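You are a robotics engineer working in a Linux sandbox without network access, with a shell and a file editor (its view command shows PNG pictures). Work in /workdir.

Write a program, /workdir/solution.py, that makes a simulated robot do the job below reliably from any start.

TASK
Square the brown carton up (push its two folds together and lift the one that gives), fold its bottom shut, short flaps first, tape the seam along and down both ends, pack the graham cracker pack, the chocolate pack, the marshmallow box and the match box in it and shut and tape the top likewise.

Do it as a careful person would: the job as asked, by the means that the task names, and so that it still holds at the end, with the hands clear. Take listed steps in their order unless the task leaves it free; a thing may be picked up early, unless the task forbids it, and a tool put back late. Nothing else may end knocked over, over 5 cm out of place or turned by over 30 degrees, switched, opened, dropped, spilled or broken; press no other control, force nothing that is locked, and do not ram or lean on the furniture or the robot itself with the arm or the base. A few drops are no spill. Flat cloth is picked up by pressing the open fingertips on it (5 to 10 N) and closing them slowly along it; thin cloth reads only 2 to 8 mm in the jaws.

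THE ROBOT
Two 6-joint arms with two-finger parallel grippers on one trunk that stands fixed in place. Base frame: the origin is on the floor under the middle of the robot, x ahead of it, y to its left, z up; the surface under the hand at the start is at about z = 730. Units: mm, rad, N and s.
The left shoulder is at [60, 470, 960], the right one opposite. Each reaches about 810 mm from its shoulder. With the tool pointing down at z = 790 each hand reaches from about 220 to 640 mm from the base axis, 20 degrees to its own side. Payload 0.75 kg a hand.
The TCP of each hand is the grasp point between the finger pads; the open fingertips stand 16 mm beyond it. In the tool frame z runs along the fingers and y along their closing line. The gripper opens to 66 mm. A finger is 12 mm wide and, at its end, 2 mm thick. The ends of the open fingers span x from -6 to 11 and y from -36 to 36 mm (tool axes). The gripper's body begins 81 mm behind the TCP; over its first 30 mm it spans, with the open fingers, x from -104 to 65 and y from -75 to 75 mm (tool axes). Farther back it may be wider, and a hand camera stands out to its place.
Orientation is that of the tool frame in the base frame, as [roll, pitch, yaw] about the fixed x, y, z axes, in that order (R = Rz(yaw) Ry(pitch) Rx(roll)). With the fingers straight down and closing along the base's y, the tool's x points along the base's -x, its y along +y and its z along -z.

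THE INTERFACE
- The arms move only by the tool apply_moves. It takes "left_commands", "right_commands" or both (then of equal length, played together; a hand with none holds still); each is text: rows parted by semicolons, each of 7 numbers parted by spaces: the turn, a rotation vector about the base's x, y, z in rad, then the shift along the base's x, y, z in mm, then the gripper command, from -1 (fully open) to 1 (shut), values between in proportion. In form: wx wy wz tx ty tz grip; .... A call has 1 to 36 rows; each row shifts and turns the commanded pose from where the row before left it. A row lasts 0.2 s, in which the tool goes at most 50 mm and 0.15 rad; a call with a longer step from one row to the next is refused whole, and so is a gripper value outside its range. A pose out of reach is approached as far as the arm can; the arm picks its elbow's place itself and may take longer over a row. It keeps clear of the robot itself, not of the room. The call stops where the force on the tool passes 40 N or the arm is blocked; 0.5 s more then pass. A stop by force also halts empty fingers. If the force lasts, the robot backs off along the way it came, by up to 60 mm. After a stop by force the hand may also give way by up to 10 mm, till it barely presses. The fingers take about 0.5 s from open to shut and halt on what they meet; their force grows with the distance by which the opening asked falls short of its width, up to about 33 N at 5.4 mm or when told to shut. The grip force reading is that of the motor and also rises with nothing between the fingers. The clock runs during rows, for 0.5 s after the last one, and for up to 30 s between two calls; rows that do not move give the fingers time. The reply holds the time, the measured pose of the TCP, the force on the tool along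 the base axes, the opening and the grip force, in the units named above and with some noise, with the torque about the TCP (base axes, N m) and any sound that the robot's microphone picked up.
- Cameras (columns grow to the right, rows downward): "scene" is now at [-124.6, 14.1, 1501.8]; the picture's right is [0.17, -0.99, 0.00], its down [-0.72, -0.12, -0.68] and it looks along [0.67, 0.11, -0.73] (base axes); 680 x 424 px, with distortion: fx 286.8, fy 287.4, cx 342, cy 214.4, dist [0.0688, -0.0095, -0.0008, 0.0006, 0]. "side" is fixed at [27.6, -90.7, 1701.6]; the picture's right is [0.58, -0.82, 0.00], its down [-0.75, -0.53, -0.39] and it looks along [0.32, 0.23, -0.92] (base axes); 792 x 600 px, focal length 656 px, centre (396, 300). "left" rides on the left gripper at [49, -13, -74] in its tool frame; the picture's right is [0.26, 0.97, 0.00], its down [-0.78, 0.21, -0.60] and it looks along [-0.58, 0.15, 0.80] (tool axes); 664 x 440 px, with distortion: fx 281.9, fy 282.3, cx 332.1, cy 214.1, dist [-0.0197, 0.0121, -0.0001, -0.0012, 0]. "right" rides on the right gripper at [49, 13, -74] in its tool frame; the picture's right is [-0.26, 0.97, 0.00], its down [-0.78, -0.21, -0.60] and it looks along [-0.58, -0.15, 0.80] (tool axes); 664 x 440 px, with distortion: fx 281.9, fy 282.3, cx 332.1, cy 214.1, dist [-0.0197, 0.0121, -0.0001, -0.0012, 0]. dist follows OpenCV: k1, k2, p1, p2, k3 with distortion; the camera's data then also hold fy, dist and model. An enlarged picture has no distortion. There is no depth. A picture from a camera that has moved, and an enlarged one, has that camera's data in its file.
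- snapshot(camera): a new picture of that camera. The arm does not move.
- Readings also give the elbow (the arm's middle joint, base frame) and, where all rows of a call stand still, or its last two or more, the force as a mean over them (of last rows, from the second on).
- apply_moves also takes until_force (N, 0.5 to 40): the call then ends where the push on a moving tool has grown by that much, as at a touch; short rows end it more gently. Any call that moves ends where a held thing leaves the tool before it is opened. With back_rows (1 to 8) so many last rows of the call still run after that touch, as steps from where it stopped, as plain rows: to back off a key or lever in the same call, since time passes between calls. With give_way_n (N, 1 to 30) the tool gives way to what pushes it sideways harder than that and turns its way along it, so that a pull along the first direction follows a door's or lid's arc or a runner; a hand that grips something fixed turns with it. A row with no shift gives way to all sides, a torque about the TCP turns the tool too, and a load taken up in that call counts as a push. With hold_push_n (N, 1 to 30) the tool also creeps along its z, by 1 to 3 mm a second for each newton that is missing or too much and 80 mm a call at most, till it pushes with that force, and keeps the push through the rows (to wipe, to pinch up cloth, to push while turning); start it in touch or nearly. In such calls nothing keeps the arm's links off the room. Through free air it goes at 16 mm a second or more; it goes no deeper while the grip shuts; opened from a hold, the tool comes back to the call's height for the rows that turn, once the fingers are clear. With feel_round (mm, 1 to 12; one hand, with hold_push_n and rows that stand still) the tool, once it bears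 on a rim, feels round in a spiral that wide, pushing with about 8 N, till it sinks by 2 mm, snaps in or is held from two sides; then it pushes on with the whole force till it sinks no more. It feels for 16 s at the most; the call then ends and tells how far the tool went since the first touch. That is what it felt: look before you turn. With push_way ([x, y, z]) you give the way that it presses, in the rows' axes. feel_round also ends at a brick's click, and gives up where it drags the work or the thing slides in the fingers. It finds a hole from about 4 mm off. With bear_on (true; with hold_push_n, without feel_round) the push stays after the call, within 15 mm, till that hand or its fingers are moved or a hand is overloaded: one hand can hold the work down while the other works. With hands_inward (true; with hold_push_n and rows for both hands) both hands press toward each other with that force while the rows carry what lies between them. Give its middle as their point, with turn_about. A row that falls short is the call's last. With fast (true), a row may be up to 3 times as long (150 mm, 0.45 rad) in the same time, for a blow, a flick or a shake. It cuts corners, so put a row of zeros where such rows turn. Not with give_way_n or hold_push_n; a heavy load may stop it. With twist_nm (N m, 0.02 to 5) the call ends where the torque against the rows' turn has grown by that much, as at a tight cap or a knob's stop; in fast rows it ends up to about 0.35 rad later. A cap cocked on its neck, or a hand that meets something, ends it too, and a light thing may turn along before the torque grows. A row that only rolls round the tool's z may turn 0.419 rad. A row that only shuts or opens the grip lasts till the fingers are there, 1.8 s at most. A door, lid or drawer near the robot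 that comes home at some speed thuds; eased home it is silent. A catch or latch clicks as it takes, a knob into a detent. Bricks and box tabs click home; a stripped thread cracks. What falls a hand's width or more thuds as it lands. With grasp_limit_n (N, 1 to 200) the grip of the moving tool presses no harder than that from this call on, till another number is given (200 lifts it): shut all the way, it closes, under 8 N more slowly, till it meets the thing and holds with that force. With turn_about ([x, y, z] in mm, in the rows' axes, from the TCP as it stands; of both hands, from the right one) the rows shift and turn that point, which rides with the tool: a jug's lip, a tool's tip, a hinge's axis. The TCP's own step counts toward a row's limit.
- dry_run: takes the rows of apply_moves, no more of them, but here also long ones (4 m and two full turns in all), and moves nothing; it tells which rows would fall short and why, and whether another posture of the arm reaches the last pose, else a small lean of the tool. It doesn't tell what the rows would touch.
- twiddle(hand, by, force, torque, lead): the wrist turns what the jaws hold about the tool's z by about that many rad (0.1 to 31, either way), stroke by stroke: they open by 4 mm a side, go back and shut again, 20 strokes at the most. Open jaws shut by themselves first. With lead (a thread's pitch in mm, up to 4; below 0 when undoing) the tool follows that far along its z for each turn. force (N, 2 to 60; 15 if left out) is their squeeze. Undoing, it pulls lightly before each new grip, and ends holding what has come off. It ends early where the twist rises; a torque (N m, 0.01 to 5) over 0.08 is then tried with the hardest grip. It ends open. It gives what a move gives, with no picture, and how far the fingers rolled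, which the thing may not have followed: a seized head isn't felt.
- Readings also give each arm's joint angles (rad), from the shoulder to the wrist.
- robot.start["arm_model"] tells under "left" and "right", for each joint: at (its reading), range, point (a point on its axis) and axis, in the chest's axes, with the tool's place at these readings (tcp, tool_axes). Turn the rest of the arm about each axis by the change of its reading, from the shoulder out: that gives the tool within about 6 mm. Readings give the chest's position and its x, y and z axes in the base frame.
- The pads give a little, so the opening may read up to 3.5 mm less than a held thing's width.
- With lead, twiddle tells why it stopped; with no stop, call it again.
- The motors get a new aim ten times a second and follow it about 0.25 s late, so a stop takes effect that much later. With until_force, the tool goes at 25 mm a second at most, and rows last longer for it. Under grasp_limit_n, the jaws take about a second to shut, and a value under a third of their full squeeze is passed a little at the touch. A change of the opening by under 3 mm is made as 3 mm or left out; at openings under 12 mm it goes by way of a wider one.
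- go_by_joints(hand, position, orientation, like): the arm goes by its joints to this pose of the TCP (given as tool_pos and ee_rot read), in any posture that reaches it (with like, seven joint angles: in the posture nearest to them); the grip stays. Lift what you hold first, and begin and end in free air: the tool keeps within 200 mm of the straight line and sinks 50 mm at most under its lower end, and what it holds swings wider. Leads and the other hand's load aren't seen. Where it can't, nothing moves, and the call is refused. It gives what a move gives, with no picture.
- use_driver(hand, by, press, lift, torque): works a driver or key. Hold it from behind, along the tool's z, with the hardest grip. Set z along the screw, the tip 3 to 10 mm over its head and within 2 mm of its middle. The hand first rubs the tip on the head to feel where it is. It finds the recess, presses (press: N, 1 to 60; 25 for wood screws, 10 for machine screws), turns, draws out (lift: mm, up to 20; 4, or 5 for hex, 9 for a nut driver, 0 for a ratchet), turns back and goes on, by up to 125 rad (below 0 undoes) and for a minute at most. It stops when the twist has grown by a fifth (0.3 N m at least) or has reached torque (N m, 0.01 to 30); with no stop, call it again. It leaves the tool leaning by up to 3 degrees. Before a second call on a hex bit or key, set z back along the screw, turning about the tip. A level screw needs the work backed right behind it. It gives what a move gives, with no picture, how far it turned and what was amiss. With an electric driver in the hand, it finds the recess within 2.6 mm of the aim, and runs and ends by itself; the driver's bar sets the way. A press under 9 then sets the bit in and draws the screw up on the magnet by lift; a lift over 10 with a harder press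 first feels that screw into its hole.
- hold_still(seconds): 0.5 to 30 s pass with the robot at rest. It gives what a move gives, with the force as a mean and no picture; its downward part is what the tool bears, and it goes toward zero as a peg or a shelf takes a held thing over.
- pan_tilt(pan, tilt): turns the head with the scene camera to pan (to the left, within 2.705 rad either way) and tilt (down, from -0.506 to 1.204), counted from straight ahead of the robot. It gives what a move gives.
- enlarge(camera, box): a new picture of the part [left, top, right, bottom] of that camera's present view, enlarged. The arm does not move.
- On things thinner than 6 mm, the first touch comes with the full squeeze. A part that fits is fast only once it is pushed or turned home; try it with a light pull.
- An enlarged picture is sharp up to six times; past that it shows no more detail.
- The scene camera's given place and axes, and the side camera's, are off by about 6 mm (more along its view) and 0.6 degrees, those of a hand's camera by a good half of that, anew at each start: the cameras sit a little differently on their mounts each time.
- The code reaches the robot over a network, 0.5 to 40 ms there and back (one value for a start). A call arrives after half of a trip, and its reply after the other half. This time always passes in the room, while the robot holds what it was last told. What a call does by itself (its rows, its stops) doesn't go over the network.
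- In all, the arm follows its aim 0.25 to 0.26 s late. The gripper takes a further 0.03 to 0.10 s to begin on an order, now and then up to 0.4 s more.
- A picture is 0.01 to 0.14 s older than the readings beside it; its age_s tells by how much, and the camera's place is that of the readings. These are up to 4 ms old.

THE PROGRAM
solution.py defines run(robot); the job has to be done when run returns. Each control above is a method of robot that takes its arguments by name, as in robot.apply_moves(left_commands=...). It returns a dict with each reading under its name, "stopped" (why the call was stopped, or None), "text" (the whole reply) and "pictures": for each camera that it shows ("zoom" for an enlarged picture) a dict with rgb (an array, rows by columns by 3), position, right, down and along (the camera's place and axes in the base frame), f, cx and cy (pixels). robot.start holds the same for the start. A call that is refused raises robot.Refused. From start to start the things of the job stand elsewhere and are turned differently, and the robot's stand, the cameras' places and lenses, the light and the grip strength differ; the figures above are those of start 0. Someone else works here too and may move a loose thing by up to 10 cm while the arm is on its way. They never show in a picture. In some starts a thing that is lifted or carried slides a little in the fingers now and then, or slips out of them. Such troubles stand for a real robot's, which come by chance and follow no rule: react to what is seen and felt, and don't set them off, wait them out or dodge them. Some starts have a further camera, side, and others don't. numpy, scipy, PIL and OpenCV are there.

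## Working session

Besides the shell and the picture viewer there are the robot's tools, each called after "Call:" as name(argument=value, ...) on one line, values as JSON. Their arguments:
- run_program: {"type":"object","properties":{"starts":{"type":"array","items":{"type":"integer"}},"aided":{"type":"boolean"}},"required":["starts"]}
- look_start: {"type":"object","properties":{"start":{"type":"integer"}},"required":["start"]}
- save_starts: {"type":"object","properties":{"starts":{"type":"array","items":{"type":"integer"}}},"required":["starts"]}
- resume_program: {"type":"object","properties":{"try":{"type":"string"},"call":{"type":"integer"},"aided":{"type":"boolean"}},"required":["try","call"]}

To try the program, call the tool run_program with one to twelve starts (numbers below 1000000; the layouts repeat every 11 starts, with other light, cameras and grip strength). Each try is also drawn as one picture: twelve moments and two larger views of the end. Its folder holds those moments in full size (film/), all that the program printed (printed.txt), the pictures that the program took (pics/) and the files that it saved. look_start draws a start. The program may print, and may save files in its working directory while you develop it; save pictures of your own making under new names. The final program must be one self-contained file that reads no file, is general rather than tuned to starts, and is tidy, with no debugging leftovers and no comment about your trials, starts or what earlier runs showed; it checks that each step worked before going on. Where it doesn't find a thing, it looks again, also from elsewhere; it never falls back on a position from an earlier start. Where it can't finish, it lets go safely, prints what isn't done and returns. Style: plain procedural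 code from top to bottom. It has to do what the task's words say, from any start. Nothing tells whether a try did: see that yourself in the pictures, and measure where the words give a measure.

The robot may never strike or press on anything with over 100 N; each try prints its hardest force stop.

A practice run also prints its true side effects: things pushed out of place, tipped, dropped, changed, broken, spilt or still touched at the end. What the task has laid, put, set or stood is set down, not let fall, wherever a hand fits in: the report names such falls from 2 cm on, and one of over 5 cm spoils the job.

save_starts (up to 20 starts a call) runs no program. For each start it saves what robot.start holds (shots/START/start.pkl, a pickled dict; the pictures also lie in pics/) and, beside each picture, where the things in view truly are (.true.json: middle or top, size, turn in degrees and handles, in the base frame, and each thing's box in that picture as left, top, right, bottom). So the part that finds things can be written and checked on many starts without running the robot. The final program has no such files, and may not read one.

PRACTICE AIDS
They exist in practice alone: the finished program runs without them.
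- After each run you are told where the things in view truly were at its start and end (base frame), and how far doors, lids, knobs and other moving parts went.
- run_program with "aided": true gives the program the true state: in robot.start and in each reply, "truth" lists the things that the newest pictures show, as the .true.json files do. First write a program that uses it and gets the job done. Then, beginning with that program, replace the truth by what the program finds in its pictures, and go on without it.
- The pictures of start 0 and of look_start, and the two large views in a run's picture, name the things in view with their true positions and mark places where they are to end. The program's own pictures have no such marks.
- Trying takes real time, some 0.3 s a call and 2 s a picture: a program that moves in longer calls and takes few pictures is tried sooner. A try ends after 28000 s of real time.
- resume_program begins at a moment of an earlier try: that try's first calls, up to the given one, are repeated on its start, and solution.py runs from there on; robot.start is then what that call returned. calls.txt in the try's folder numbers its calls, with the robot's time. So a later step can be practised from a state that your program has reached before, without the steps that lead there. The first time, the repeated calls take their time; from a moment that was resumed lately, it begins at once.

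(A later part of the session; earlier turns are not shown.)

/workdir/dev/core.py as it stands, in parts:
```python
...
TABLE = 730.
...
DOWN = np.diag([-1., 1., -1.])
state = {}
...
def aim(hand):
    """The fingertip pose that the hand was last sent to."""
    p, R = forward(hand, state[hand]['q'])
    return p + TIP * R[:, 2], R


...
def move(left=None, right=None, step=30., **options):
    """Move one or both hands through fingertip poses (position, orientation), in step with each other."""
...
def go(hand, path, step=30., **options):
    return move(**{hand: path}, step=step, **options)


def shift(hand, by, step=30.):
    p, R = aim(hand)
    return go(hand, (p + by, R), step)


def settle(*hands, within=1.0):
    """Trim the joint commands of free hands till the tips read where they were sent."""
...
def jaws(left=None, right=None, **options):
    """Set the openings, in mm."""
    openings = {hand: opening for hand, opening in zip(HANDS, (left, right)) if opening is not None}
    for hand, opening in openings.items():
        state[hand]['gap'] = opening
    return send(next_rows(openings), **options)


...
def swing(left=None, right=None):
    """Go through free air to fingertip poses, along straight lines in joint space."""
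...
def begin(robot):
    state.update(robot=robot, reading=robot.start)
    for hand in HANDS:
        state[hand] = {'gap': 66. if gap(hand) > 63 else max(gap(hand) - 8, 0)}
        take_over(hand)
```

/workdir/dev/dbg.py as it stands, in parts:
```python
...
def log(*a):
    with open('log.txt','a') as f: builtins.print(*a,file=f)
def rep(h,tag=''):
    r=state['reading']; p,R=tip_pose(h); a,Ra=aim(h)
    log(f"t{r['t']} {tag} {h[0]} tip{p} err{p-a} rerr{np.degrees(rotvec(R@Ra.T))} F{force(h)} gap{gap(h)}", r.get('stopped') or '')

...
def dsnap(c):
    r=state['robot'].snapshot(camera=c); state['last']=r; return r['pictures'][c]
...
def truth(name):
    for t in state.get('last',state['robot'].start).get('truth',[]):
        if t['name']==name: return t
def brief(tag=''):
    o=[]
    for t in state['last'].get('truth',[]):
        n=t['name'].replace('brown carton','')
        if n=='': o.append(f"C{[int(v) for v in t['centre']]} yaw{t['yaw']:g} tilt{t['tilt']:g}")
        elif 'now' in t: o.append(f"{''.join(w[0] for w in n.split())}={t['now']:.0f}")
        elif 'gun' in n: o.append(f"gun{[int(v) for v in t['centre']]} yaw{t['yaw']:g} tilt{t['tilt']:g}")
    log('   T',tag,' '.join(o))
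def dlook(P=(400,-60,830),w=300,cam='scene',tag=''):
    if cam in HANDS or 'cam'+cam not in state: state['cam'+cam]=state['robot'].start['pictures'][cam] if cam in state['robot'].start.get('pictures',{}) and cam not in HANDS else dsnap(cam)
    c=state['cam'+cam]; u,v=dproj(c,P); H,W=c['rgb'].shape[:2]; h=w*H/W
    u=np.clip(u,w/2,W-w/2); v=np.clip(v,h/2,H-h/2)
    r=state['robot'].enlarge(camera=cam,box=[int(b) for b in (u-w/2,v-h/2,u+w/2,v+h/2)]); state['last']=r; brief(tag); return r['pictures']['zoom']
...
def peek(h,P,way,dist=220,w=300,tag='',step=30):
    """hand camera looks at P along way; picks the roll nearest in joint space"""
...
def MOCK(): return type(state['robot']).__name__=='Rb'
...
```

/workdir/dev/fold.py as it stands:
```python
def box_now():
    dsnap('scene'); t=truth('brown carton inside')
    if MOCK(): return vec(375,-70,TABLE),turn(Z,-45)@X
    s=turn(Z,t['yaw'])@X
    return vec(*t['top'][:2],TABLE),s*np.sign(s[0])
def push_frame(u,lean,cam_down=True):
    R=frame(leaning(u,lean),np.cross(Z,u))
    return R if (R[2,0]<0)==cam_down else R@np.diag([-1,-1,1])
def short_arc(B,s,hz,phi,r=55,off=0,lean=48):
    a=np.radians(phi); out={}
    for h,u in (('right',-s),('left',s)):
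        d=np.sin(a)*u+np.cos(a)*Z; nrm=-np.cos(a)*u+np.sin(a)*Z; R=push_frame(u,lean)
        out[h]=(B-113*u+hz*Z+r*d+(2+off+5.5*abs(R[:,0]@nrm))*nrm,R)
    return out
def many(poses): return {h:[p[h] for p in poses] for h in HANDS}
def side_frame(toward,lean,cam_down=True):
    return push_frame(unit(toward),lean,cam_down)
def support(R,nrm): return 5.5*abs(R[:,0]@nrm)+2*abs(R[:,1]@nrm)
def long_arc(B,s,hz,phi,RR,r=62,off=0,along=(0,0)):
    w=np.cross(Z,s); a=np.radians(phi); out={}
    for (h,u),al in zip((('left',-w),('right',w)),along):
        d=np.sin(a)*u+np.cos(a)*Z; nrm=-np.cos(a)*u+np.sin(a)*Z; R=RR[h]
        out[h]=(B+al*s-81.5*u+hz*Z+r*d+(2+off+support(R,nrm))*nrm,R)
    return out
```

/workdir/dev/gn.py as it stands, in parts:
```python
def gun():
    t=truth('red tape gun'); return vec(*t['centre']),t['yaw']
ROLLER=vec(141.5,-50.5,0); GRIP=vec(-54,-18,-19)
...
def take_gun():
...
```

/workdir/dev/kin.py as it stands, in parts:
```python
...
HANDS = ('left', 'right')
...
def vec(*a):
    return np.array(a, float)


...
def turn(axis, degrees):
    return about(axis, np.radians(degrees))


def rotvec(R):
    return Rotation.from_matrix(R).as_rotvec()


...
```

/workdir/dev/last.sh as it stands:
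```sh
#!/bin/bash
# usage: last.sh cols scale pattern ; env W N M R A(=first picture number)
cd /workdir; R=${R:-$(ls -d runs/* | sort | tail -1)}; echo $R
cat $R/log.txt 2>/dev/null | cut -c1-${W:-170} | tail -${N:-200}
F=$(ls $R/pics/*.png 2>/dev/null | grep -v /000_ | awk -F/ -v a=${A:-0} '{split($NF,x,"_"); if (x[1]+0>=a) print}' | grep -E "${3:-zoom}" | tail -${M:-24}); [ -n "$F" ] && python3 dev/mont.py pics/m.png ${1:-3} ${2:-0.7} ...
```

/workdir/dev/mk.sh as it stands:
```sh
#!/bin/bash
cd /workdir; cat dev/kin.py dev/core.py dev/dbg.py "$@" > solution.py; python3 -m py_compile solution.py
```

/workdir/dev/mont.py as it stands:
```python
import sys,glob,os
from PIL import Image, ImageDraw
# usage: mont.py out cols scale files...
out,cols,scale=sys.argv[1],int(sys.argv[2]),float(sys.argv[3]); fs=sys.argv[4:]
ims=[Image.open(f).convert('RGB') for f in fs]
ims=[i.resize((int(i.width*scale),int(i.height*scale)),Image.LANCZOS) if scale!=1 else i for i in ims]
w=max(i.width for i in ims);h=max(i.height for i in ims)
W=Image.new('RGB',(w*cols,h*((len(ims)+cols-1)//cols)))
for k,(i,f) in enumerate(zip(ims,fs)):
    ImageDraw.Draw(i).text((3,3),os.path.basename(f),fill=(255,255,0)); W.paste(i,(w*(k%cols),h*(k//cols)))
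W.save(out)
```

Call:
resume_program(try="041_start10", call=122, aided=true)

```text
start 10: the program ran to its end; ended at 245 s after 42 calls; force stops 0; side effects: campfire box front bottom is still touched; picture: runs/042_start10/film.png
truly, at the start (base frame, mm): brown carton middle [460.0, 10.0, 732.0], turned -90.0 degrees; graham cracker pack middle [320.0, 268.0, 750.0], turned 77.0 degrees; brown carton inside top [415.0, 10.0, 813.0], turned -90.0 degrees; chocolate pack middle [426.0, 298.0, 743.0], turned 97.0 degrees; marshmallow box middle [516.0, 245.0, 751.0], turned -89.0 degrees; match box middle [670.0, 260.0, 743.0], turned 36.0 degrees; brown carton front bottom flap middle [369.0, 10.0, 732.0], turned to 0.0 degrees (shut 90.0, open 0.0); brown carton left bottom flap middle [373.0, 45.0, 738.0], turned to 0.0 degrees (shut 90.0, open 0.0); brown carton back bottom flap middle [369.0, -150.0, 741.0], turned to 0.0 degrees (shut 90.0, open 0.0); brown carton left wall middle [460.0, 45.0, 738.0], turned to 2.0 degrees (shut 90.0, open 0.0); brown carton back wall middle [460.0, -150.0, 741.0], turned to 178.0 degrees (shut 90.0, open 0.0); brown carton right bottom flap middle [373.0, -185.0, 735.0], turned to -0.0 degrees (shut 90.0, open 0.0); brown carton left top flap middle [547.0, 45.0, 738.0], turned to 0.0 degrees (shut 90.0, open 0.0); brown carton front top flap middle [551.0, 10.0, 732.0], turned to 0.0 degrees (shut 90.0, open 0.0); brown carton back top flap middle [551.0, -150.0, 741.0], turned to 0.0 degrees (shut 90.0, open 0.0)
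truly, at the end (base frame, mm): brown carton middle [483.0, 18.0, 861.0], turned 130.0 degrees; graham cracker pack middle [320.0, 268.0, 750.0], turned 77.0 degrees; brown carton inside top [421.0, -35.0, 906.0], turned 130.0 degrees; chocolate pack middle [426.0, 298.0, 743.0], turned 97.0 degrees; marshmallow box middle [516.0, 245.0, 751.0], turned -89.0 degrees; match box middle [670.0, 260.0, 743.0], turned 36.0 degrees; brown carton front bottom flap middle [479.0, 15.0, 952.0], turned to 7.5 degrees (shut 90.0, open 0.0); brown carton back bottom flap middle [359.0, -87.0, 953.0], turned to 1.5 degrees (shut 90.0, open 0.0); brown carton back wall middle [358.0, -88.0, 861.0], turned to 90.2 degrees (shut 90.0, open 0.0); brown carton right bottom flap middle [370.0, 25.0, 922.0], turned to 70.1 degrees (shut 90.0, open 0.0); brown carton left bottom flap middle [471.0, -94.0, 921.0], turned to 71.5 degrees (shut 90.0, open 0.0); brown carton right wall middle [345.0, 54.0, 861.0], turned to 89.8 degrees (shut 90.0, open 0.0); brown carton back top flap middle [358.0, -88.0, 770.0], turned to -1.1 degrees (shut 90.0, open 0.0); brown carton left wall middle [496.0, -124.0, 861.0], turned to 89.8 degrees (shut 90.0, open 0.0); brown carton right top flap middle [345.0, 54.0, 774.0], turned to -0.0 degrees (shut 90.0, open 0.0); brown carton front top flap middle [481.0, 17.0, 770.0], turned to 3.0 degrees (shut 90.0, open 0.0)
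truly, parts that move: brown carton front bottom flap turns from 90 (shut) to 0 (open) degrees: 0 at the start, 0 to 7.9 on the way, 7.5 at the end; brown carton left bottom flap turns from 90 (shut) to 0 (open) degrees: 0 at the start, 0 to 118.9 on the way, 71.5 at the end; brown carton back bottom flap turns from 90 (shut) to 0 (open) degrees: 0 at the start, -13 to 7.6 on the way, 1.5 at the end; brown carton left wall turns from 90 (shut) to 0 (open) degrees: 2 at the start, 2 to 92.5 on the way, 89.8 at the end; brown carton back wall turns from 90 (shut) to 0 (open) degrees: 178 at the start, 87.5 to 178 on the way, 90.2 at the end; brown carton right bottom flap turns from 90 (shut) to 0 (open) degrees: -0 at the start, -0 to 116.4 on the way, 70.1 at the end; brown carton left top flap turns from 90 (shut) to 0 (open) degrees: 0 at the start, 0 to 0 on the way, 0 at the end; brown carton front top flap turns from 90 (shut) to 0 (open) degrees: 0 at the start, 0 to 10.6 on the way, 3 at the end
```

```bash
cd /workdir && M=10 W=125 dev/last.sh 4 0.5
```

```text
runs/042_start10
[372. -60. 730.] [ 0.7 -0.7 -0. ]
   T  C[429, -2, 861] yaw135 tilt90 fbf=0 bbf=-1 bw=91 rbf=70 lbf=71 rw=89 lw=89 ftf=0 btf=-0 rtf=-0
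t209.1 10 l tip[435.1   1.  971.7] err[ 9.2  7.1 -2.3] rerr[ 0.2 -0.5  1.1] F[ 9.2 -0.5  0.2] gap0.0 
t209.1  r tip[ 317.2 -113.9  972.3] err[-1.2 -0.3 -1.7] rerr[-0.3  0.3  0.1] F[-6.  -7.3 -0.1] gap0.0 
   T  C[431, -2, 861] yaw134 tilt90 fbf=7 bbf=7 rbf=70 bw=90 lbf=71 rw=90 lw=90 ftf=0 btf=0 rtf=-0
   ASTRAY left [442.4   3.5 971.4] [24.6 17.7 -0.5]
t210.0 20 l tip[442.4   3.5 971.4] err[24.6 17.7 -0.5] rerr[ 0.6 -1.7  2.6] F[15.2  5.1  1.9] gap0.0 
t210.0  r tip[ 320.8 -106.6  968.1] err[-5.7 -1.1 -3.6] rerr[-0.6  0.8  0.3] F[-13.5 -14.4   1.2] gap0.0 
   T  C[439, 0, 861] yaw131 tilt90 fbf=7 bbf=8 rbf=70 bw=90 lbf=71 rw=90 lw=90 ftf=1 btf=0 rtf=-0
   ASTRAY left [451.4   8.  970.7] [41.3 29.9  3.1]
t211.0 30 l tip[451.4   8.  970.7] err[41.3 29.9  3.1] rerr[ 0.6 -2.3  4.4] F[19.2 11.1  6.5] gap0.0 
t211.0  r tip[326.1 -98.5 960.4] err[-8.1 -0.7 -7. ] rerr[-0.9  1.1  0.6] F[-20.4 -17.7   2.2] gap0.0 
   T  C[448, 4, 861] yaw129 tilt90 fbf=7 bbf=8 bw=90 rbf=70 lbf=71 rw=90 lw=90 ftf=4 btf=0 rtf=-0
   ASTRAY left [463.9  14.1 969.4] [63.6 45.8 11.2]
t212.2 45 l tip[463.9  14.1 969.4] err[63.6 45.8 11.2] rerr[-0.4 -2.1  7.4] F[19.3 18.1 15.9] gap0.0 
t212.2  r tip[333.2 -87.1 950.7] err[-11.1   0.5  -6.6] rerr[-1.1  1.2  0.8] F[-20.5 -18.5   3.2] gap0.0 
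   T  C[460, 10, 860] yaw127 tilt90 bbf=7 fbf=8 bw=90 rbf=70 lbf=71 rw=90 lw=90 btf=-2 ftf=11 rtf=-0
   STOP stopped in row 3 (left hand): the arm was blocked; the commanded pose is now the measured one []
t214.8 60 l tip[473.   19.4 969.7] err[-0.1 -0.1  0.1] rerr[ 0.  0. -0.] F[-2.9  1.9  3.3] gap0.0 
t214.8  r tip[333.8 -83.1 937.6] err[0. 0. 0.] rerr[ 0. -0.  0.] F[-0.7 -1.9  0.7] gap0.0 
   T  C[467, 13, 860] yaw130 tilt88 fbf=8 bbf=2 bw=90 rbf=70 lbf=71 rw=90 btf=-1 lw=90 ftf=8 rtf=-0
   STOP stopped in row 17 (left hand): the arm was blocked; the commanded pose is now the measured one []
t220.2 75 l tip[479.4  21.6 969.7] err[-0.7 -0.6  0.2] rerr[-0.1  0.2 -0.1] F[-2.6  1.2  4.4] gap0.0 
t220.2  r tip[337.5 -79.5 926.8] err[0. 0. 0.] rerr[ 0. -0.  0.] F[-1.  -1.6 -0.2] gap0.0 
   T  C[474, 15, 861] yaw130 tilt89 fbf=8 bbf=2 bw=90 rbf=70 lbf=72 rw=90 btf=-1 lw=90 ftf=8 rtf=-0
   STOP stopped in row 17 (left hand): the arm was blocked; the commanded pose is now the measured one []
t225.6 90 l tip[484.3  25.  970. ] err[-1.  -0.3  0.3] rerr[-0.1  0.2 -0.1] F[-3.3  0.2  4.2] gap0.0 
t225.6  r tip[340.  -74.1 916.3] err[ 0. -0.  0.] rerr[-0.  0. -0.] F[-0.2 -1.6  1.5] gap0.0 
   T  C[479, 18, 861] yaw130 tilt89 fbf=8 bbf=2 bw=90 rbf=70 lbf=72 rw=90 btf=-2 lw=90 ftf=8 rtf=-0
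   STOP stopped in row 18 (left hand): the arm was blocked; the commanded pose is now the measured one []
t231.2 97 l tip[487.8  25.9 970. ] err[-0.2 -0.1  0.1] rerr[ 0.  0. -0.] F[-3.7  1.   3.3] gap0.0 
t231.2  r tip[343.2 -72.4 908.3] err[ 0. -0. -0.] rerr[-0. -0. -0.] F[-1.1 -0.8  4.2] gap0.0 
   T  C[483, 20, 861] yaw130 tilt90 fbf=8 bbf=2 bw=90 rbf=71 lbf=72 rw=90 btf=-4 lw=90 rtf=-0 ftf=6
   STOP stopped in row 9 (left hand): the arm was blocked; the commanded pose is now the measured one []
   T held C[483, 18, 861] yaw130 tilt90 fbf=8 bbf=2 bw=90 rbf=70 lbf=72 rw=90 btf=-1 lw=90 rtf=-0 ftf=3
```

View /workdir/pics/m.png

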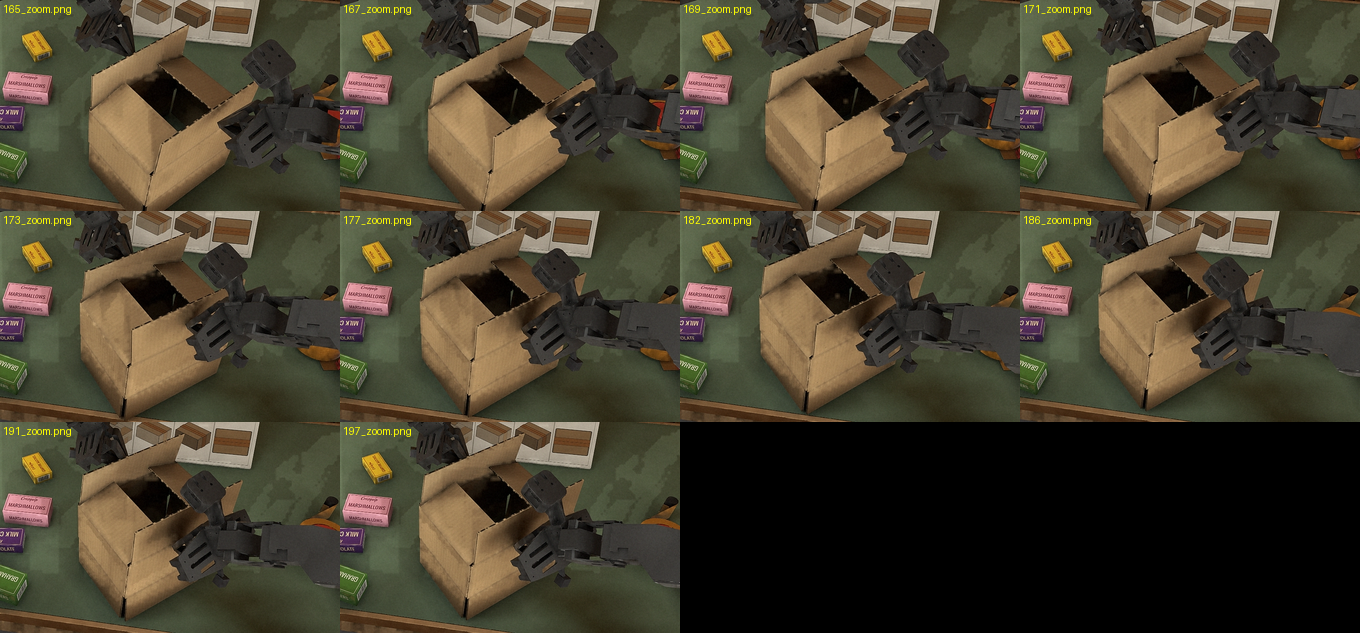

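```bash
cd /workdir
cat > dev/e16.py <<'E'
def run(robot):
    begin(robot); B,s=box_now(); log(B,s); w=np.cross(Z,s); L=lambda tag='': dlook((400,-70,900),240,tag=tag)
    A=lambda *a,**k: short_arc(B,s,178,*a,**k)
    if MOCK(): swing(**A(50))
    move(**A(60,r=45,lean=32),step=12)
    for ph in (90,120,135,150,165):
        move(**many([A(ph-15,r=42,lean=32),A(ph,r=42,lean=32 if ph<140 else 25)]),step=6); rep('left',ph); rep('right'); L()
    robot.hold_still(seconds=12)
    move(**many([A(ph,r=42,lean=32) for ph in (140,120,100,80,60)]),step=10); L('held')
    move(**{h:(aim(h)[0]+90*Z,aim(h)[1]) for h in HANDS})
    RR={'left':side_frame(-w-0.7*s*-1,45),'right':side_frame(w,45)}
    A=lambda *a,**k: long_arc(B,s,182,*a,RR,**k)
    swing(**{h:(p+70*Z,R) for h,(p,R) in A(0,off=18).items()}); move(**A(0,off=14)); settle(*HANDS)
    for ph in (15,30,45,60,75,90,97):
        move(**many([A(ph-7),A(ph)]),step=6); rep('left',ph); rep('right'); L()
        if not MOCK() and truth('brown carton front bottom flap')['now']<ph-20: return
    robot.hold_still(seconds=10)
    move(**many([A(ph) for ph in (80,60,40,25)]),step=15); L('held')
E
python3 - <<'E'
s=open('/workdir/dev/dbg.py').read()
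s=s.replace("elif 'now' in t: o.append","elif 'now' in t and (abs(t['now'])>2 or 'wall' in n) and 'back wall' not in n and 'right wall' not in n: o.append")
s=s.replace("elif 'gun' in n","elif 'gun' in n and 'now' not in t")
s=s.replace(" rerr{np.degrees(rotvec(R@Ra.T))}","").replace("f\"t{r['t']} {tag}","f\"{tag}")
open('/workdir/dev/dbg.py','w').write(s)
E
dev/mk.sh dev/sq.py dev/up.py dev/fold.py dev/e16.py && python3 -W ignore dev/mock.py 10 v | cut -c1-200 | grep -v ' T ' | head -2
```

```text
mock ok 19 calls 37.5 s
[375. -70. 730.] [ 0.7 -0.7  0. ]
```

Call:
resume_program(try="041_start10", call=122, aided=true)

```text
start 10: the program ran to its end; ended at 257 s after 43 calls; force stops 0; side effects: campfire box back bottom is still touched; campfire box does not stay where it was left; picture: runs/043_start10/film.png
truly, at the start (base frame, mm): brown carton middle [460.0, 10.0, 732.0], turned -90.0 degrees; graham cracker pack middle [320.0, 268.0, 750.0], turned 77.0 degrees; brown carton inside top [415.0, 10.0, 813.0], turned -90.0 degrees; chocolate pack middle [426.0, 298.0, 743.0], turned 97.0 degrees; marshmallow box middle [516.0, 245.0, 751.0], turned -89.0 degrees; match box middle [670.0, 260.0, 743.0], turned 36.0 degrees; brown carton front bottom flap middle [369.0, 10.0, 732.0], turned to 0.0 degrees (shut 90.0, open 0.0); brown carton left bottom flap middle [373.0, 45.0, 738.0], turned to 0.0 degrees (shut 90.0, open 0.0); brown carton back bottom flap middle [369.0, -150.0, 741.0], turned to 0.0 degrees (shut 90.0, open 0.0); brown carton left wall middle [460.0, 45.0, 738.0], turned to 2.0 degrees (shut 90.0, open 0.0); brown carton back wall middle [460.0, -150.0, 741.0], turned to 178.0 degrees (shut 90.0, open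 0.0); brown carton right bottom flap middle [373.0, -185.0, 735.0], turned to -0.0 degrees (shut 90.0, open 0.0); brown carton left top flap middle [547.0, 45.0, 738.0], turned to 0.0 degrees (shut 90.0, open 0.0); brown carton front top flap middle [551.0, 10.0, 732.0], turned to 0.0 degrees (shut 90.0, open 0.0); brown carton back top flap middle [551.0, -150.0, 741.0], turned to 0.0 degrees (shut 90.0, open 0.0)
truly, at the end (base frame, mm): brown carton middle [399.0, -31.0, 868.0], turned 134.0 degrees; graham cracker pack middle [320.0, 268.0, 750.0], turned 77.0 degrees; brown carton inside top [339.0, -89.0, 909.0], turned 134.0 degrees; chocolate pack middle [426.0, 298.0, 743.0], turned 97.0 degrees; marshmallow box middle [516.0, 245.0, 751.0], turned -89.0 degrees; match box middle [670.0, 260.0, 743.0], turned 36.0 degrees; brown carton back bottom flap middle [302.0, -126.0, 939.0], turned to 51.5 degrees (shut 90.0, open 0.0); brown carton front bottom flap middle [373.0, -56.0, 942.0], turned to 53.1 degrees (shut 90.0, open 0.0); brown carton right bottom flap middle [286.0, -35.0, 913.0], turned to 87.6 degrees (shut 90.0, open 0.0); brown carton left bottom flap middle [392.0, -145.0, 913.0], turned to 87.9 degrees (shut 90.0, open 0.0); brown carton back wall middle [282.0, -146.0, 861.0], turned to 89.7 degrees (shut 90.0, open 0.0); brown carton right wall middle [259.0, -4.0, 865.0], turned to 90.3 degrees (shut 90.0, open 0.0); brown carton left wall middle [422.0, -173.0, 865.0], turned to 90.3 degrees (shut 90.0, open 0.0); brown carton front top flap middle [402.0, -28.0, 777.0], turned to -1.5 degrees (shut 90.0, open 0.0); brown carton back top flap middle [286.0, -142.0, 770.0], turned to 2.2 degrees (shut 90.0, open 0.0); brown carton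 right top flap middle [262.0, -2.0, 777.0], turned to -0.0 degrees (shut 90.0, open 0.0)
truly, parts that move: brown carton front bottom flap turns from 90 (shut) to 0 (open) degrees: 0 at the start, 0 to 90.3 on the way, 53.1 at the end; brown carton left bottom flap turns from 90 (shut) to 0 (open) degrees: 0 at the start, 0 to 144.7 on the way, 87.9 at the end; brown carton back bottom flap turns from 90 (shut) to 0 (open) degrees: 0 at the start, -1.5 to 89.9 on the way, 51.5 at the end; brown carton left wall turns from 90 (shut) to 0 (open) degrees: 2 at the start, 2 to 90.3 on the way, 90.3 at the end; brown carton back wall turns from 90 (shut) to 0 (open) degrees: 178 at the start, 89.7 to 178 on the way, 89.7 at the end; brown carton right bottom flap turns from 90 (shut) to 0 (open) degrees: -0 at the start, -0 to 142 on the way, 87.6 at the end; brown carton left top flap turns from 90 (shut) to 0 (open) degrees: 0 at the start, 0 to 0 on the way, 0 at the end; brown carton front top flap turns from 90 (shut) to 0 (open) degrees: 0 at the start, -9.5 to 1.2 on the way, -1.5 at the end
```

```bash
cd /workdir && M=12 W=125 dev/last.sh 4 0.5
```

```text
runs/043_start10
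[372. -60. 730.] [ 0.7 -0.7 -0. ]
90 l tip[322.6  -9.2 912.8] err[ 0.8  0.6 -0.1] F[-0.7  0.3  5. ] gap0.0 
 r tip[ 423.9 -111.4  914.3] err[ 1.7 -1.2  1.4] F[ 1.6 -1.5  5.1] gap0.0 
   T  C[429, -2, 861] yaw135 tilt90 rbf=93 lbf=98 lw=89
120 l tip[322.1  -8.8 895.4] err[ 1.8 -0.6  2.4] F[ 2.6 -0.4  4.6] gap0.0 
 r tip[ 421.5 -108.4  895.7] err[-2.3  3.3  2.7] F[-1.   2.   4.1] gap0.0 
   T  C[429, -3, 861] yaw135 tilt90 lbf=121 rbf=116 lw=89
135 l tip[318.6  -5.5 886.3] err[ 1.8 -0.7  2.8] F[ 1.4 -1.   4.4] gap0.0 
 r tip[ 424.6 -111.4  886. ] err[-2.6  3.8  2.5] F[0.  3.  4.8] gap0.0 
   T  C[429, -3, 861] yaw135 tilt90 lbf=134 rbf=129 lw=89
150 l tip[314.2  -0.9 878.8] err[ 2.7 -1.3  3.4] F[-1.1  2.9  1.8] gap0.0 
 r tip[ 429.7 -114.9  878.9] err[-2.8  5.5  3.6] F[5.1 5.7 1.7] gap0.0 
   T  C[429, -3, 861] yaw135 tilt90 lbf=144 rbf=141 lw=89
165 l tip[313.4   2.6 880. ] err[ 8.5 -4.5 10.7] F[ 5.  -4.8  3.5] gap0.0 
 r tip[ 428.8 -112.5  877.3] err[-10.3  14.7   8. ] F[-0.1 11.7  2.3] gap0.0 
   T  C[430, -2, 861] yaw135 tilt90 lbf=144 rbf=142 lw=88
   T held C[429, -2, 861] yaw135 tilt90 rbf=86 lbf=88 lw=88
15 l tip[431.4  -0.1 971.3] err[ 9.6 10.1 -1.9] F[10.3 -1.2  0.7] gap0.0 
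 r tip[ 320.5 -109.9  971.1] err[-2.  -0.3 -2. ] F[-7.  -7.   0.6] gap0.0 
   T  C[430, -4, 861] yaw135 tilt90 fbf=8 bbf=14 rbf=86 lbf=88 lw=88
30 l tip[426.4  -8.1 969.4] err[16.4 13.8  1.8] F[9.3 2.8 3.1] gap0.0 
 r tip[332.4 -97.9 964.6] err[-1.8 -0.1 -2.8] F[-6.8 -9.   1.5] gap0.0 
   T  C[428, -8, 861] yaw134 tilt90 fbf=15 bbf=33 rbf=87 lbf=88 lw=89 btf=2
45 l tip[416.  -19.9 962.1] err[15.7 11.8  3.9] F[3.9 5.6 5.4] gap0.0 
 r tip[343.8 -88.3 955.4] err[-0.5 -0.7 -1.8] F[-8.2 -9.7  2.1] gap0.0 
   T  C[426, -11, 861] yaw133 tilt90 fbf=33 bbf=51 rbf=88 lbf=88 lw=89 btf=2
60 l tip[409.3 -27.7 955.9] err[16.1 11.1  9.2] F[6.8 7.  9.6] gap0.0 
 r tip[351.6 -80.9 945.9] err[ 0.5  0.  -0.1] F[-5.6 -8.2  3.1] gap0.0 
   T  C[424, -13, 861] yaw133 tilt90 fbf=47 bbf=64 rbf=89 lbf=88 lw=89 ftf=-2 btf=4
75 l tip[403.1 -34.3 943.1] err[14.9  9.5 10. ] F[5.6 4.9 9. ] gap0.0 
 r tip[356.6 -75.9 935. ] err[0.8 0.2 2.3] F[-6.3 -6.1  4.7] gap0.0 
   T  C[424, -14, 861] yaw133 tilt90 fbf=72 bbf=76 rbf=89 lbf=89 lw=89 ftf=-3 btf=5
90 l tip[399.6 -38.5 932.5] err[13.9  7.7 14.6] F[ 5.5  3.9 13. ] gap0.0 
 r tip[358.9 -74.2 919.8] err[ 0.7 -0.4  1.9] F[-2.8 -1.7  5.4] gap0.0 
   T  C[421, -16, 861] yaw133 tilt90 fbf=90 bbf=89 rbf=90 lbf=90 lw=89 ftf=-5 btf=7
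97 l tip[394.4 -44.1 931.4] err[ 8.8  2.3 20.6] F[ 5.6  6.6 18.3] gap0.0 
 r tip[360.7 -72.2 916.7] err[2.3 1.3 6. ] F[-3.5 -3.  10. ] gap0.0 
   T  C[415, -22, 861] yaw133 tilt90 fbf=90 bbf=90 rbf=90 lbf=90 lw=89 ftf=-10 btf=13
   T held C[399, -31, 868] yaw134 tilt92 bbf=52 fbf=53 rbf=88 lbf=88 lw=90 btf=2
```

View /workdir/pics/m.png

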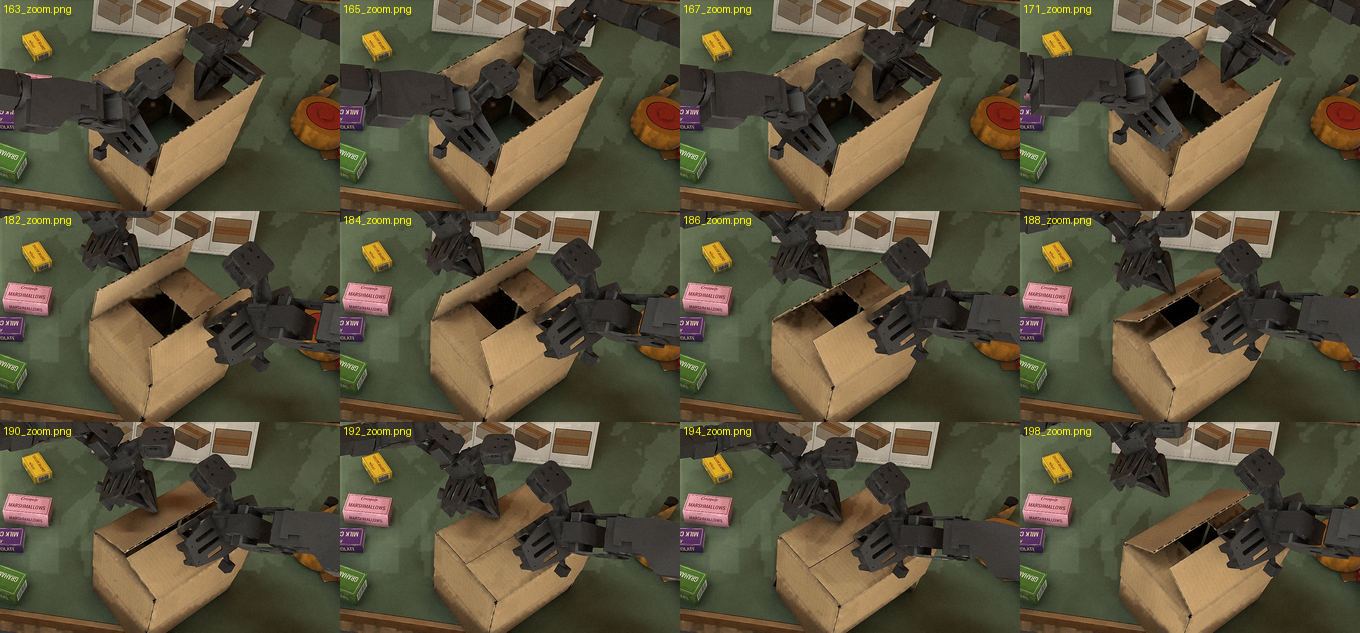

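```bash
cd /workdir
grep -n "hold_still" runs/043_start10/calls.txt | tail -2; sed -n 140,150p runs/043_start10/calls.txt | tr '\n' ';'; ls runs/025_start10/pics | tr '\n' ' ' | cut -c1-900; R=runs/025_start10 N=0 M=12 dev/last.sh 4 0.5
```

```text
138:138 221.2 s hold_still
163:163 255.3 s hold_still
140 224.3 s enlarge;141 225.6 s apply_moves;142 229.8 s apply_moves;143 231.1 s apply_moves;144 231.9 s apply_moves;145 232.6 s apply_moves;146 233.6 s apply_moves;147 234.3 s apply_moves;148 235.1 s apply_moves;149 236.8 s apply_moves;150 236.8 s enlarge;000_left.json 000_left.png 000_right.json 000_right.png 000_scene.json 000_scene.png 000_side.json 000_side.png 008_scene.json 008_scene.png 009_right.json 009_right.png 022_zoom.json 022_zoom.png 027_zoom.json 027_zoom.png 028_right.json 028_right.png 029_left.json 029_left.png 030_left.json 030_left.png 031_zoom.json 031_zoom.png 041_left.json 041_left.png 042_zoom.json 042_zoom.png 044_left.json 044_left.png 045_zoom.json 045_zoom.png 048_left.json 048_left.png 049_zoom.json 049_zoom.png 051_left.json 051_left.png 052_zoom.json 052_zoom.png 054_left.json 054_left.png 055_zoom.json 055_zoom.png 056_zoom.json 056_zoom.png 058_left.json 058_left.png 059_zoom.json 059_zoom.png 062_left.json 062_left.png 063_zoom.json 063_zoom.png 065_left.json 065_left.png 066_zoom.json 066_zoom.png 
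runs/025_start10
```

View /workdir/pics/m.png

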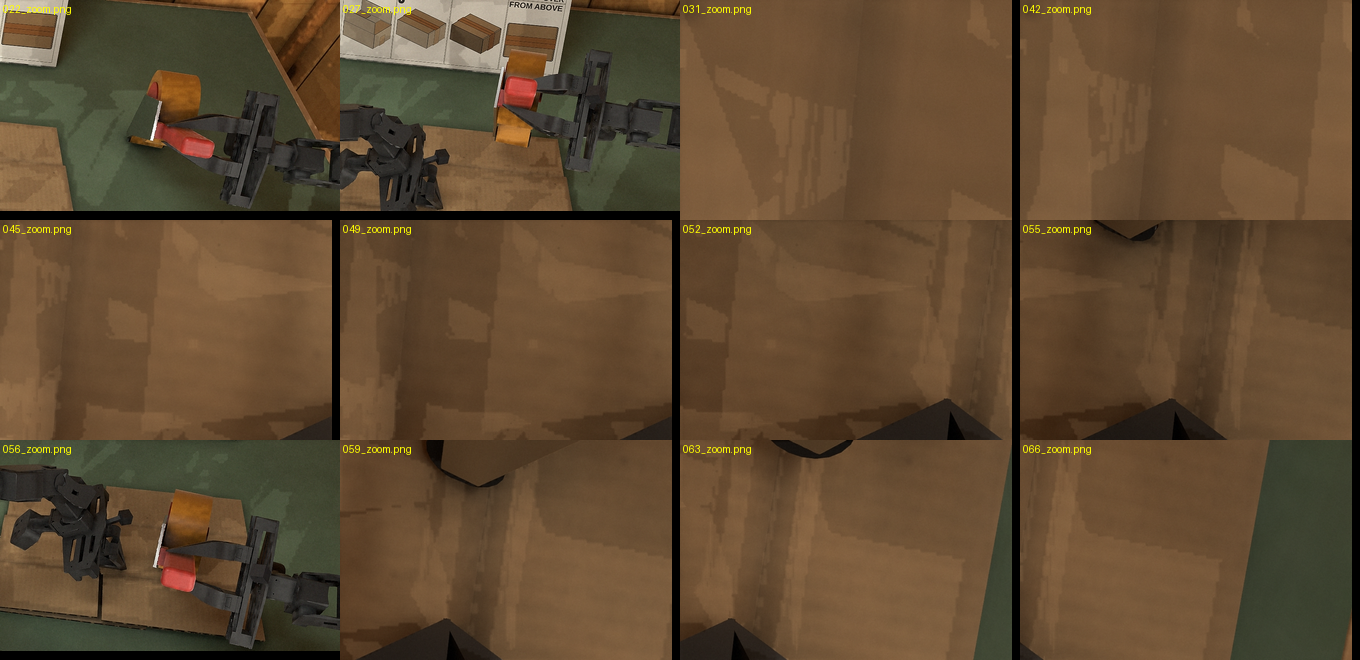

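```bash
cd /workdir && cat >> dev/fold.py <<'E'
def yaw_box(B,s,B2,skew2,hz=182):
    y0=np.degrees(np.arctan2(s[1],s[0])); out=[]
    def at(t,dz):
        K=turn(Z,y0+(-skew2-y0)*t); return B+(B2-B)*t+K@vec(0,-81.5,hz+50+dz),K@DOWN
    jaws(right=50); swing(right=at(0,90)); go('right',at(0,0),step=15); settle('right'); jaws(right=0)
    go('right',[at(0,25),at(.5,28),at(1,25)],step=15); go('right',at(1,0),step=6); rep('right'); jaws(right=40); shift('right',70*Z)
def fold_long(B,s,hz):
    w=np.cross(Z,s); L=lambda tag='': dlook((400,-70,900),240,tag=tag)
    RR={'left':side_frame(-w+0.3*s,48),'right':side_frame(w+0.3*s,48)}
    A=lambda *a,**k: long_arc(B,s,hz,*a,RR,**k)
    state['left']['gap']=state['right']['gap']=0
    swing(**{h:(p+70*Z,R) for h,(p,R) in A(0,off=18).items()}); move(**A(0,off=14)); settle(*HANDS)
    move(**many([A(0,off=-5)]+[A(ph,off=-6) for ph in (15,30,45,60,75,90)]),step=8); rep('left'); rep('right'); L()
    state['robot'].hold_still(seconds=10)
    move(**many([A(ph) for ph in (80,60,40)]),step=15); move(**{h:(aim(h)[0]+40*Z+60*sg*w,aim(h)[1]) for h,sg in zip(HANDS,(1,-1))}); L('held')
E
cat > dev/e17.py <<'E'
def hold_pose(B,s,hz,along,up,lean=50,skew=40):
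    d=turn(Z,-skew)@s; R=push_frame(d,lean)
    return B+along*s+(hz+2+up+5.5*np.sin(np.radians(lean)))*Z,R
def run(robot):
    begin(robot); B,s=box_now(); L=lambda tag='': dlook((400,-70,900),240,tag=tag)
    swing(left=(vec(300,250,1080),DOWN))
    yaw_box(B,s,vec(400,-80,TABLE),5); shift('right',-150*Y+30*Z); B,s=box_now(); log(B,s)
    if MOCK(): B,s=vec(400,-80,730),turn(Z,-5)@X
    fold_long(B,s,182); B2,s2=box_now(); log(B2,s2)
    if not MOCK(): B,s=B2,s2
    go('right',(vec(330,-330,1050),aim('right')[1]))
    state['left']['gap']=66; swing(left=hold_pose(B,s,182,-45,100)); go('left',hold_pose(B,s,182,-45,55)); settle('left'); L()
    for up in (20,0,-10,-18):
        go('left',hold_pose(B,s,182,-45,up),step=6); rep('left',up); L()
    swing(right=(vec(400,-330,1000),DOWN)); dsnap('scene'); dsnap('right')
    c,yaw=gun(); ro=c+turn(Z,yaw)@ROLLER
    peek('right',ro-30*X,vec(.3,0,-1),170,200)
    ro,yaw=take_gun(); log('gun',ro,yaw)
E
dev/mk.sh dev/sq.py dev/up.py dev/fold.py dev/gn.py dev/e17.py && python3 -W ignore dev/mock.py 10 v | cut -c1-200 | grep -v ' T ' | head -12
```

```text
mock ok 31 calls 63.1 s
 r tip[ 392.9 -161.2  962. ] err[0. 0. 0.] F[-0.3 -0.2 -0.1] gap0 
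[375. -70. 730.] [ 0.7 -0.7  0. ]
 l tip[401.7 -60.6 912.1] err[ 0. -0.  0.] F[ 0.4 -0.2 -0.6] gap0 
 r tip[398.3 -99.4 912.1] err[0. 0. 0.] F[-0.3 -0.2 -0.1] gap0 
[375. -70. 730.] [ 0.7 -0.7  0. ]
20 l tip[355.2 -76.1 938.2] err[0. 0. 0.] F[ 0.4 -0.2 -0.6] gap66 
0 l tip[355.2 -76.1 918.2] err[0. 0. 0.] F[ 0.4 -0.2 -0.6] gap66 
-10 l tip[355.2 -76.1 908.2] err[ 0. -0.  0.] F[ 0.4 -0.2 -0.6] gap66 
-18 l tip[355.2 -76.1 900.2] err[0. 0. 0.] F[ 0.4 -0.2 -0.6] gap66 
 r tip[ 423.9 -443.1  740. ] err[0. 0. 0.] F[-0.3 -0.2 -0.1] gap0 
 r tip[ 478.5 -360.1  892.6] err[0. 0. 0.] F[-0.3 -0.2 -0.1] gap0 
```

Call:
resume_program(try="043_start10", call=141, aided=true)

```text
start 10: the program crashed; ended at 294 s after 49 calls; force stops 0; side effects: campfire box back bottom is still touched; campfire box front bottom is still touched; picture: runs/044_start10/film.png
truly, at the start (base frame, mm): brown carton middle [460.0, 10.0, 732.0], turned -90.0 degrees; graham cracker pack middle [320.0, 268.0, 750.0], turned 77.0 degrees; brown carton inside top [415.0, 10.0, 813.0], turned -90.0 degrees; chocolate pack middle [426.0, 298.0, 743.0], turned 97.0 degrees; marshmallow box middle [516.0, 245.0, 751.0], turned -89.0 degrees; match box middle [670.0, 260.0, 743.0], turned 36.0 degrees; brown carton front bottom flap middle [369.0, 10.0, 732.0], turned to 0.0 degrees (shut 90.0, open 0.0); brown carton left bottom flap middle [373.0, 45.0, 738.0], turned to 0.0 degrees (shut 90.0, open 0.0); brown carton back bottom flap middle [369.0, -150.0, 741.0], turned to 0.0 degrees (shut 90.0, open 0.0); brown carton left wall middle [460.0, 45.0, 738.0], turned to 2.0 degrees (shut 90.0, open 0.0); brown carton back wall middle [460.0, -150.0, 741.0], turned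 to 178.0 degrees (shut 90.0, open 0.0); brown carton right bottom flap middle [373.0, -185.0, 735.0], turned to -0.0 degrees (shut 90.0, open 0.0); brown carton left top flap middle [547.0, 45.0, 738.0], turned to 0.0 degrees (shut 90.0, open 0.0); brown carton front top flap middle [551.0, 10.0, 732.0], turned to 0.0 degrees (shut 90.0, open 0.0); brown carton back top flap middle [551.0, -150.0, 741.0], turned to 0.0 degrees (shut 90.0, open 0.0)
truly, at the end (base frame, mm): brown carton middle [409.0, 1.0, 861.0], turned 175.0 degrees; graham cracker pack middle [320.0, 268.0, 750.0], turned 77.0 degrees; brown carton inside top [401.0, -80.0, 906.0], turned 175.0 degrees; chocolate pack middle [426.0, 298.0, 743.0], turned 97.0 degrees; marshmallow box middle [516.0, 245.0, 751.0], turned -89.0 degrees; match box middle [670.0, 260.0, 743.0], turned 36.0 degrees; brown carton right bottom flap middle [324.0, -74.0, 908.0], turned to 90.0 degrees (shut 90.0, open 0.0); brown carton back bottom flap middle [395.0, -121.0, 912.0], turned to 90.3 degrees (shut 90.0, open 0.0); brown carton front bottom flap middle [405.0, -39.0, 914.0], turned to 87.7 degrees (shut 90.0, open 0.0); brown carton right wall middle [284.0, -69.0, 861.0], turned to 88.9 degrees (shut 90.0, open 0.0); brown carton back wall middle [391.0, -161.0, 861.0], turned to 91.1 degrees (shut 90.0, open 0.0); brown carton left bottom flap middle [476.0, -86.0, 908.0], turned to 90.0 degrees (shut 90.0, open 0.0); brown carton right top flap middle [284.0, -69.0, 774.0], turned to -0.0 degrees (shut 90.0, open 0.0); brown carton left wall middle [516.0, -91.0, 861.0], turned to 88.9 degrees (shut 90.0, open 0.0); brown carton back top flap middle [391.0, -162.0, 770.0], turned to -0.3 degrees (shut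 90.0, open 0.0); brown carton front top flap middle [409.0, 0.0, 770.0], turned to 2.0 degrees (shut 90.0, open 0.0)
truly, parts that move: brown carton front bottom flap turns from 90 (shut) to 0 (open) degrees: 0 at the start, 0 to 90.3 on the way, 87.7 at the end; brown carton left bottom flap turns from 90 (shut) to 0 (open) degrees: 0 at the start, 0 to 144.7 on the way, 90 at the end; brown carton back bottom flap turns from 90 (shut) to 0 (open) degrees: 0 at the start, -2.6 to 90.3 on the way, 90.3 at the end; brown carton left wall turns from 90 (shut) to 0 (open) degrees: 2 at the start, 2 to 89 on the way, 88.9 at the end; brown carton back wall turns from 90 (shut) to 0 (open) degrees: 178 at the start, 91 to 178 on the way, 91.1 at the end; brown carton right bottom flap turns from 90 (shut) to 0 (open) degrees: -0 at the start, -0 to 142 on the way, 90 at the end; brown carton left top flap turns from 90 (shut) to 0 (open) degrees: 0 at the start, 0 to 0 on the way, 0 at the end; brown carton front top flap turns from 90 (shut) to 0 (open) degrees: 0 at the start, -0.2 to 2.2 on the way, 2 at the end
Traceback (most recent call last):
  File "solution.py", line 495, in run
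    c,yaw=gun(); ro=c+turn(Z,yaw)@ROLLER
          ~~~^^
  File "solution.py", line 456, in gun
    t=truth('red tape gun'); return vec(*t['centre']),t['yaw']
                                         ~^^^^^^^^^^
TypeError: 'NoneType' object is not subscriptable
```

```bash
cd /workdir && M=9 W=125 dev/last.sh 3 0.6; tail -1 $(ls -d runs/* | tail -1)/calls.txt
```

```text
runs/044_start10
 r tip[ 393.9 -161.1  961.8] err[ 1.   0.1 -0.2] F[ 2.2  1.2 12.8] gap2.7 
[404. -78. 730.] [ 1.  -0.1 -0. ]
 l tip[406.7 -62.5 930.2] err[ 1.  -4.  18.1] F[ 0.6  0.3 12.3] gap0.0 
 r tip[404.5 -94.9 922.9] err[ 2.2  2.5 10.9] F[ 0.7  0.9 11.6] gap0.0 
   T  C[409, -2, 861] yaw175 tilt90 bbf=90 fbf=90 rbf=90 lbf=90 lw=89
   T held C[409, 0, 861] yaw175 tilt90 fbf=53 bbf=53 rbf=88 lbf=88 lw=89
[401. -82. 730.] [ 1.  -0.1 -0. ]
   T  C[409, 0, 861] yaw175 tilt90 rbf=88 bbf=53 fbf=53 lbf=88 lw=89
20 l tip[356.7 -78.8 946.4] err[ 0.5 -0.7  8.2] F[-1.3 -1.6  5.7] gap65.9 
   T  C[409, 0, 861] yaw175 tilt90 rbf=89 bbf=65 fbf=66 lbf=89 lw=89
0 l tip[357.2 -79.7 931.9] err[ 1.1 -1.6 13.7] F[-0.3 -2.6  8.4] gap65.9 
   T  C[409, 2, 861] yaw175 tilt90 rbf=89 bbf=78 fbf=78 lbf=89 lw=89 ftf=2
-10 l tip[357.8 -80.8 923.7] err[ 1.6 -2.7 15.5] F[-0.3 -2.1  9.7] gap65.9 
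   T  C[409, 2, 861] yaw175 tilt90 rbf=90 bbf=87 fbf=85 lbf=90 lw=89 ftf=2
-18 l tip[358.5 -82.  920.8] err[ 2.4 -3.9 20.6] F[ 0.4 -1.5 12.7] gap65.9 
   T  C[409, 1, 861] yaw175 tilt90 rbf=90 bbf=90 fbf=88 lbf=90 lw=89
190 293.9 s snapshot
```

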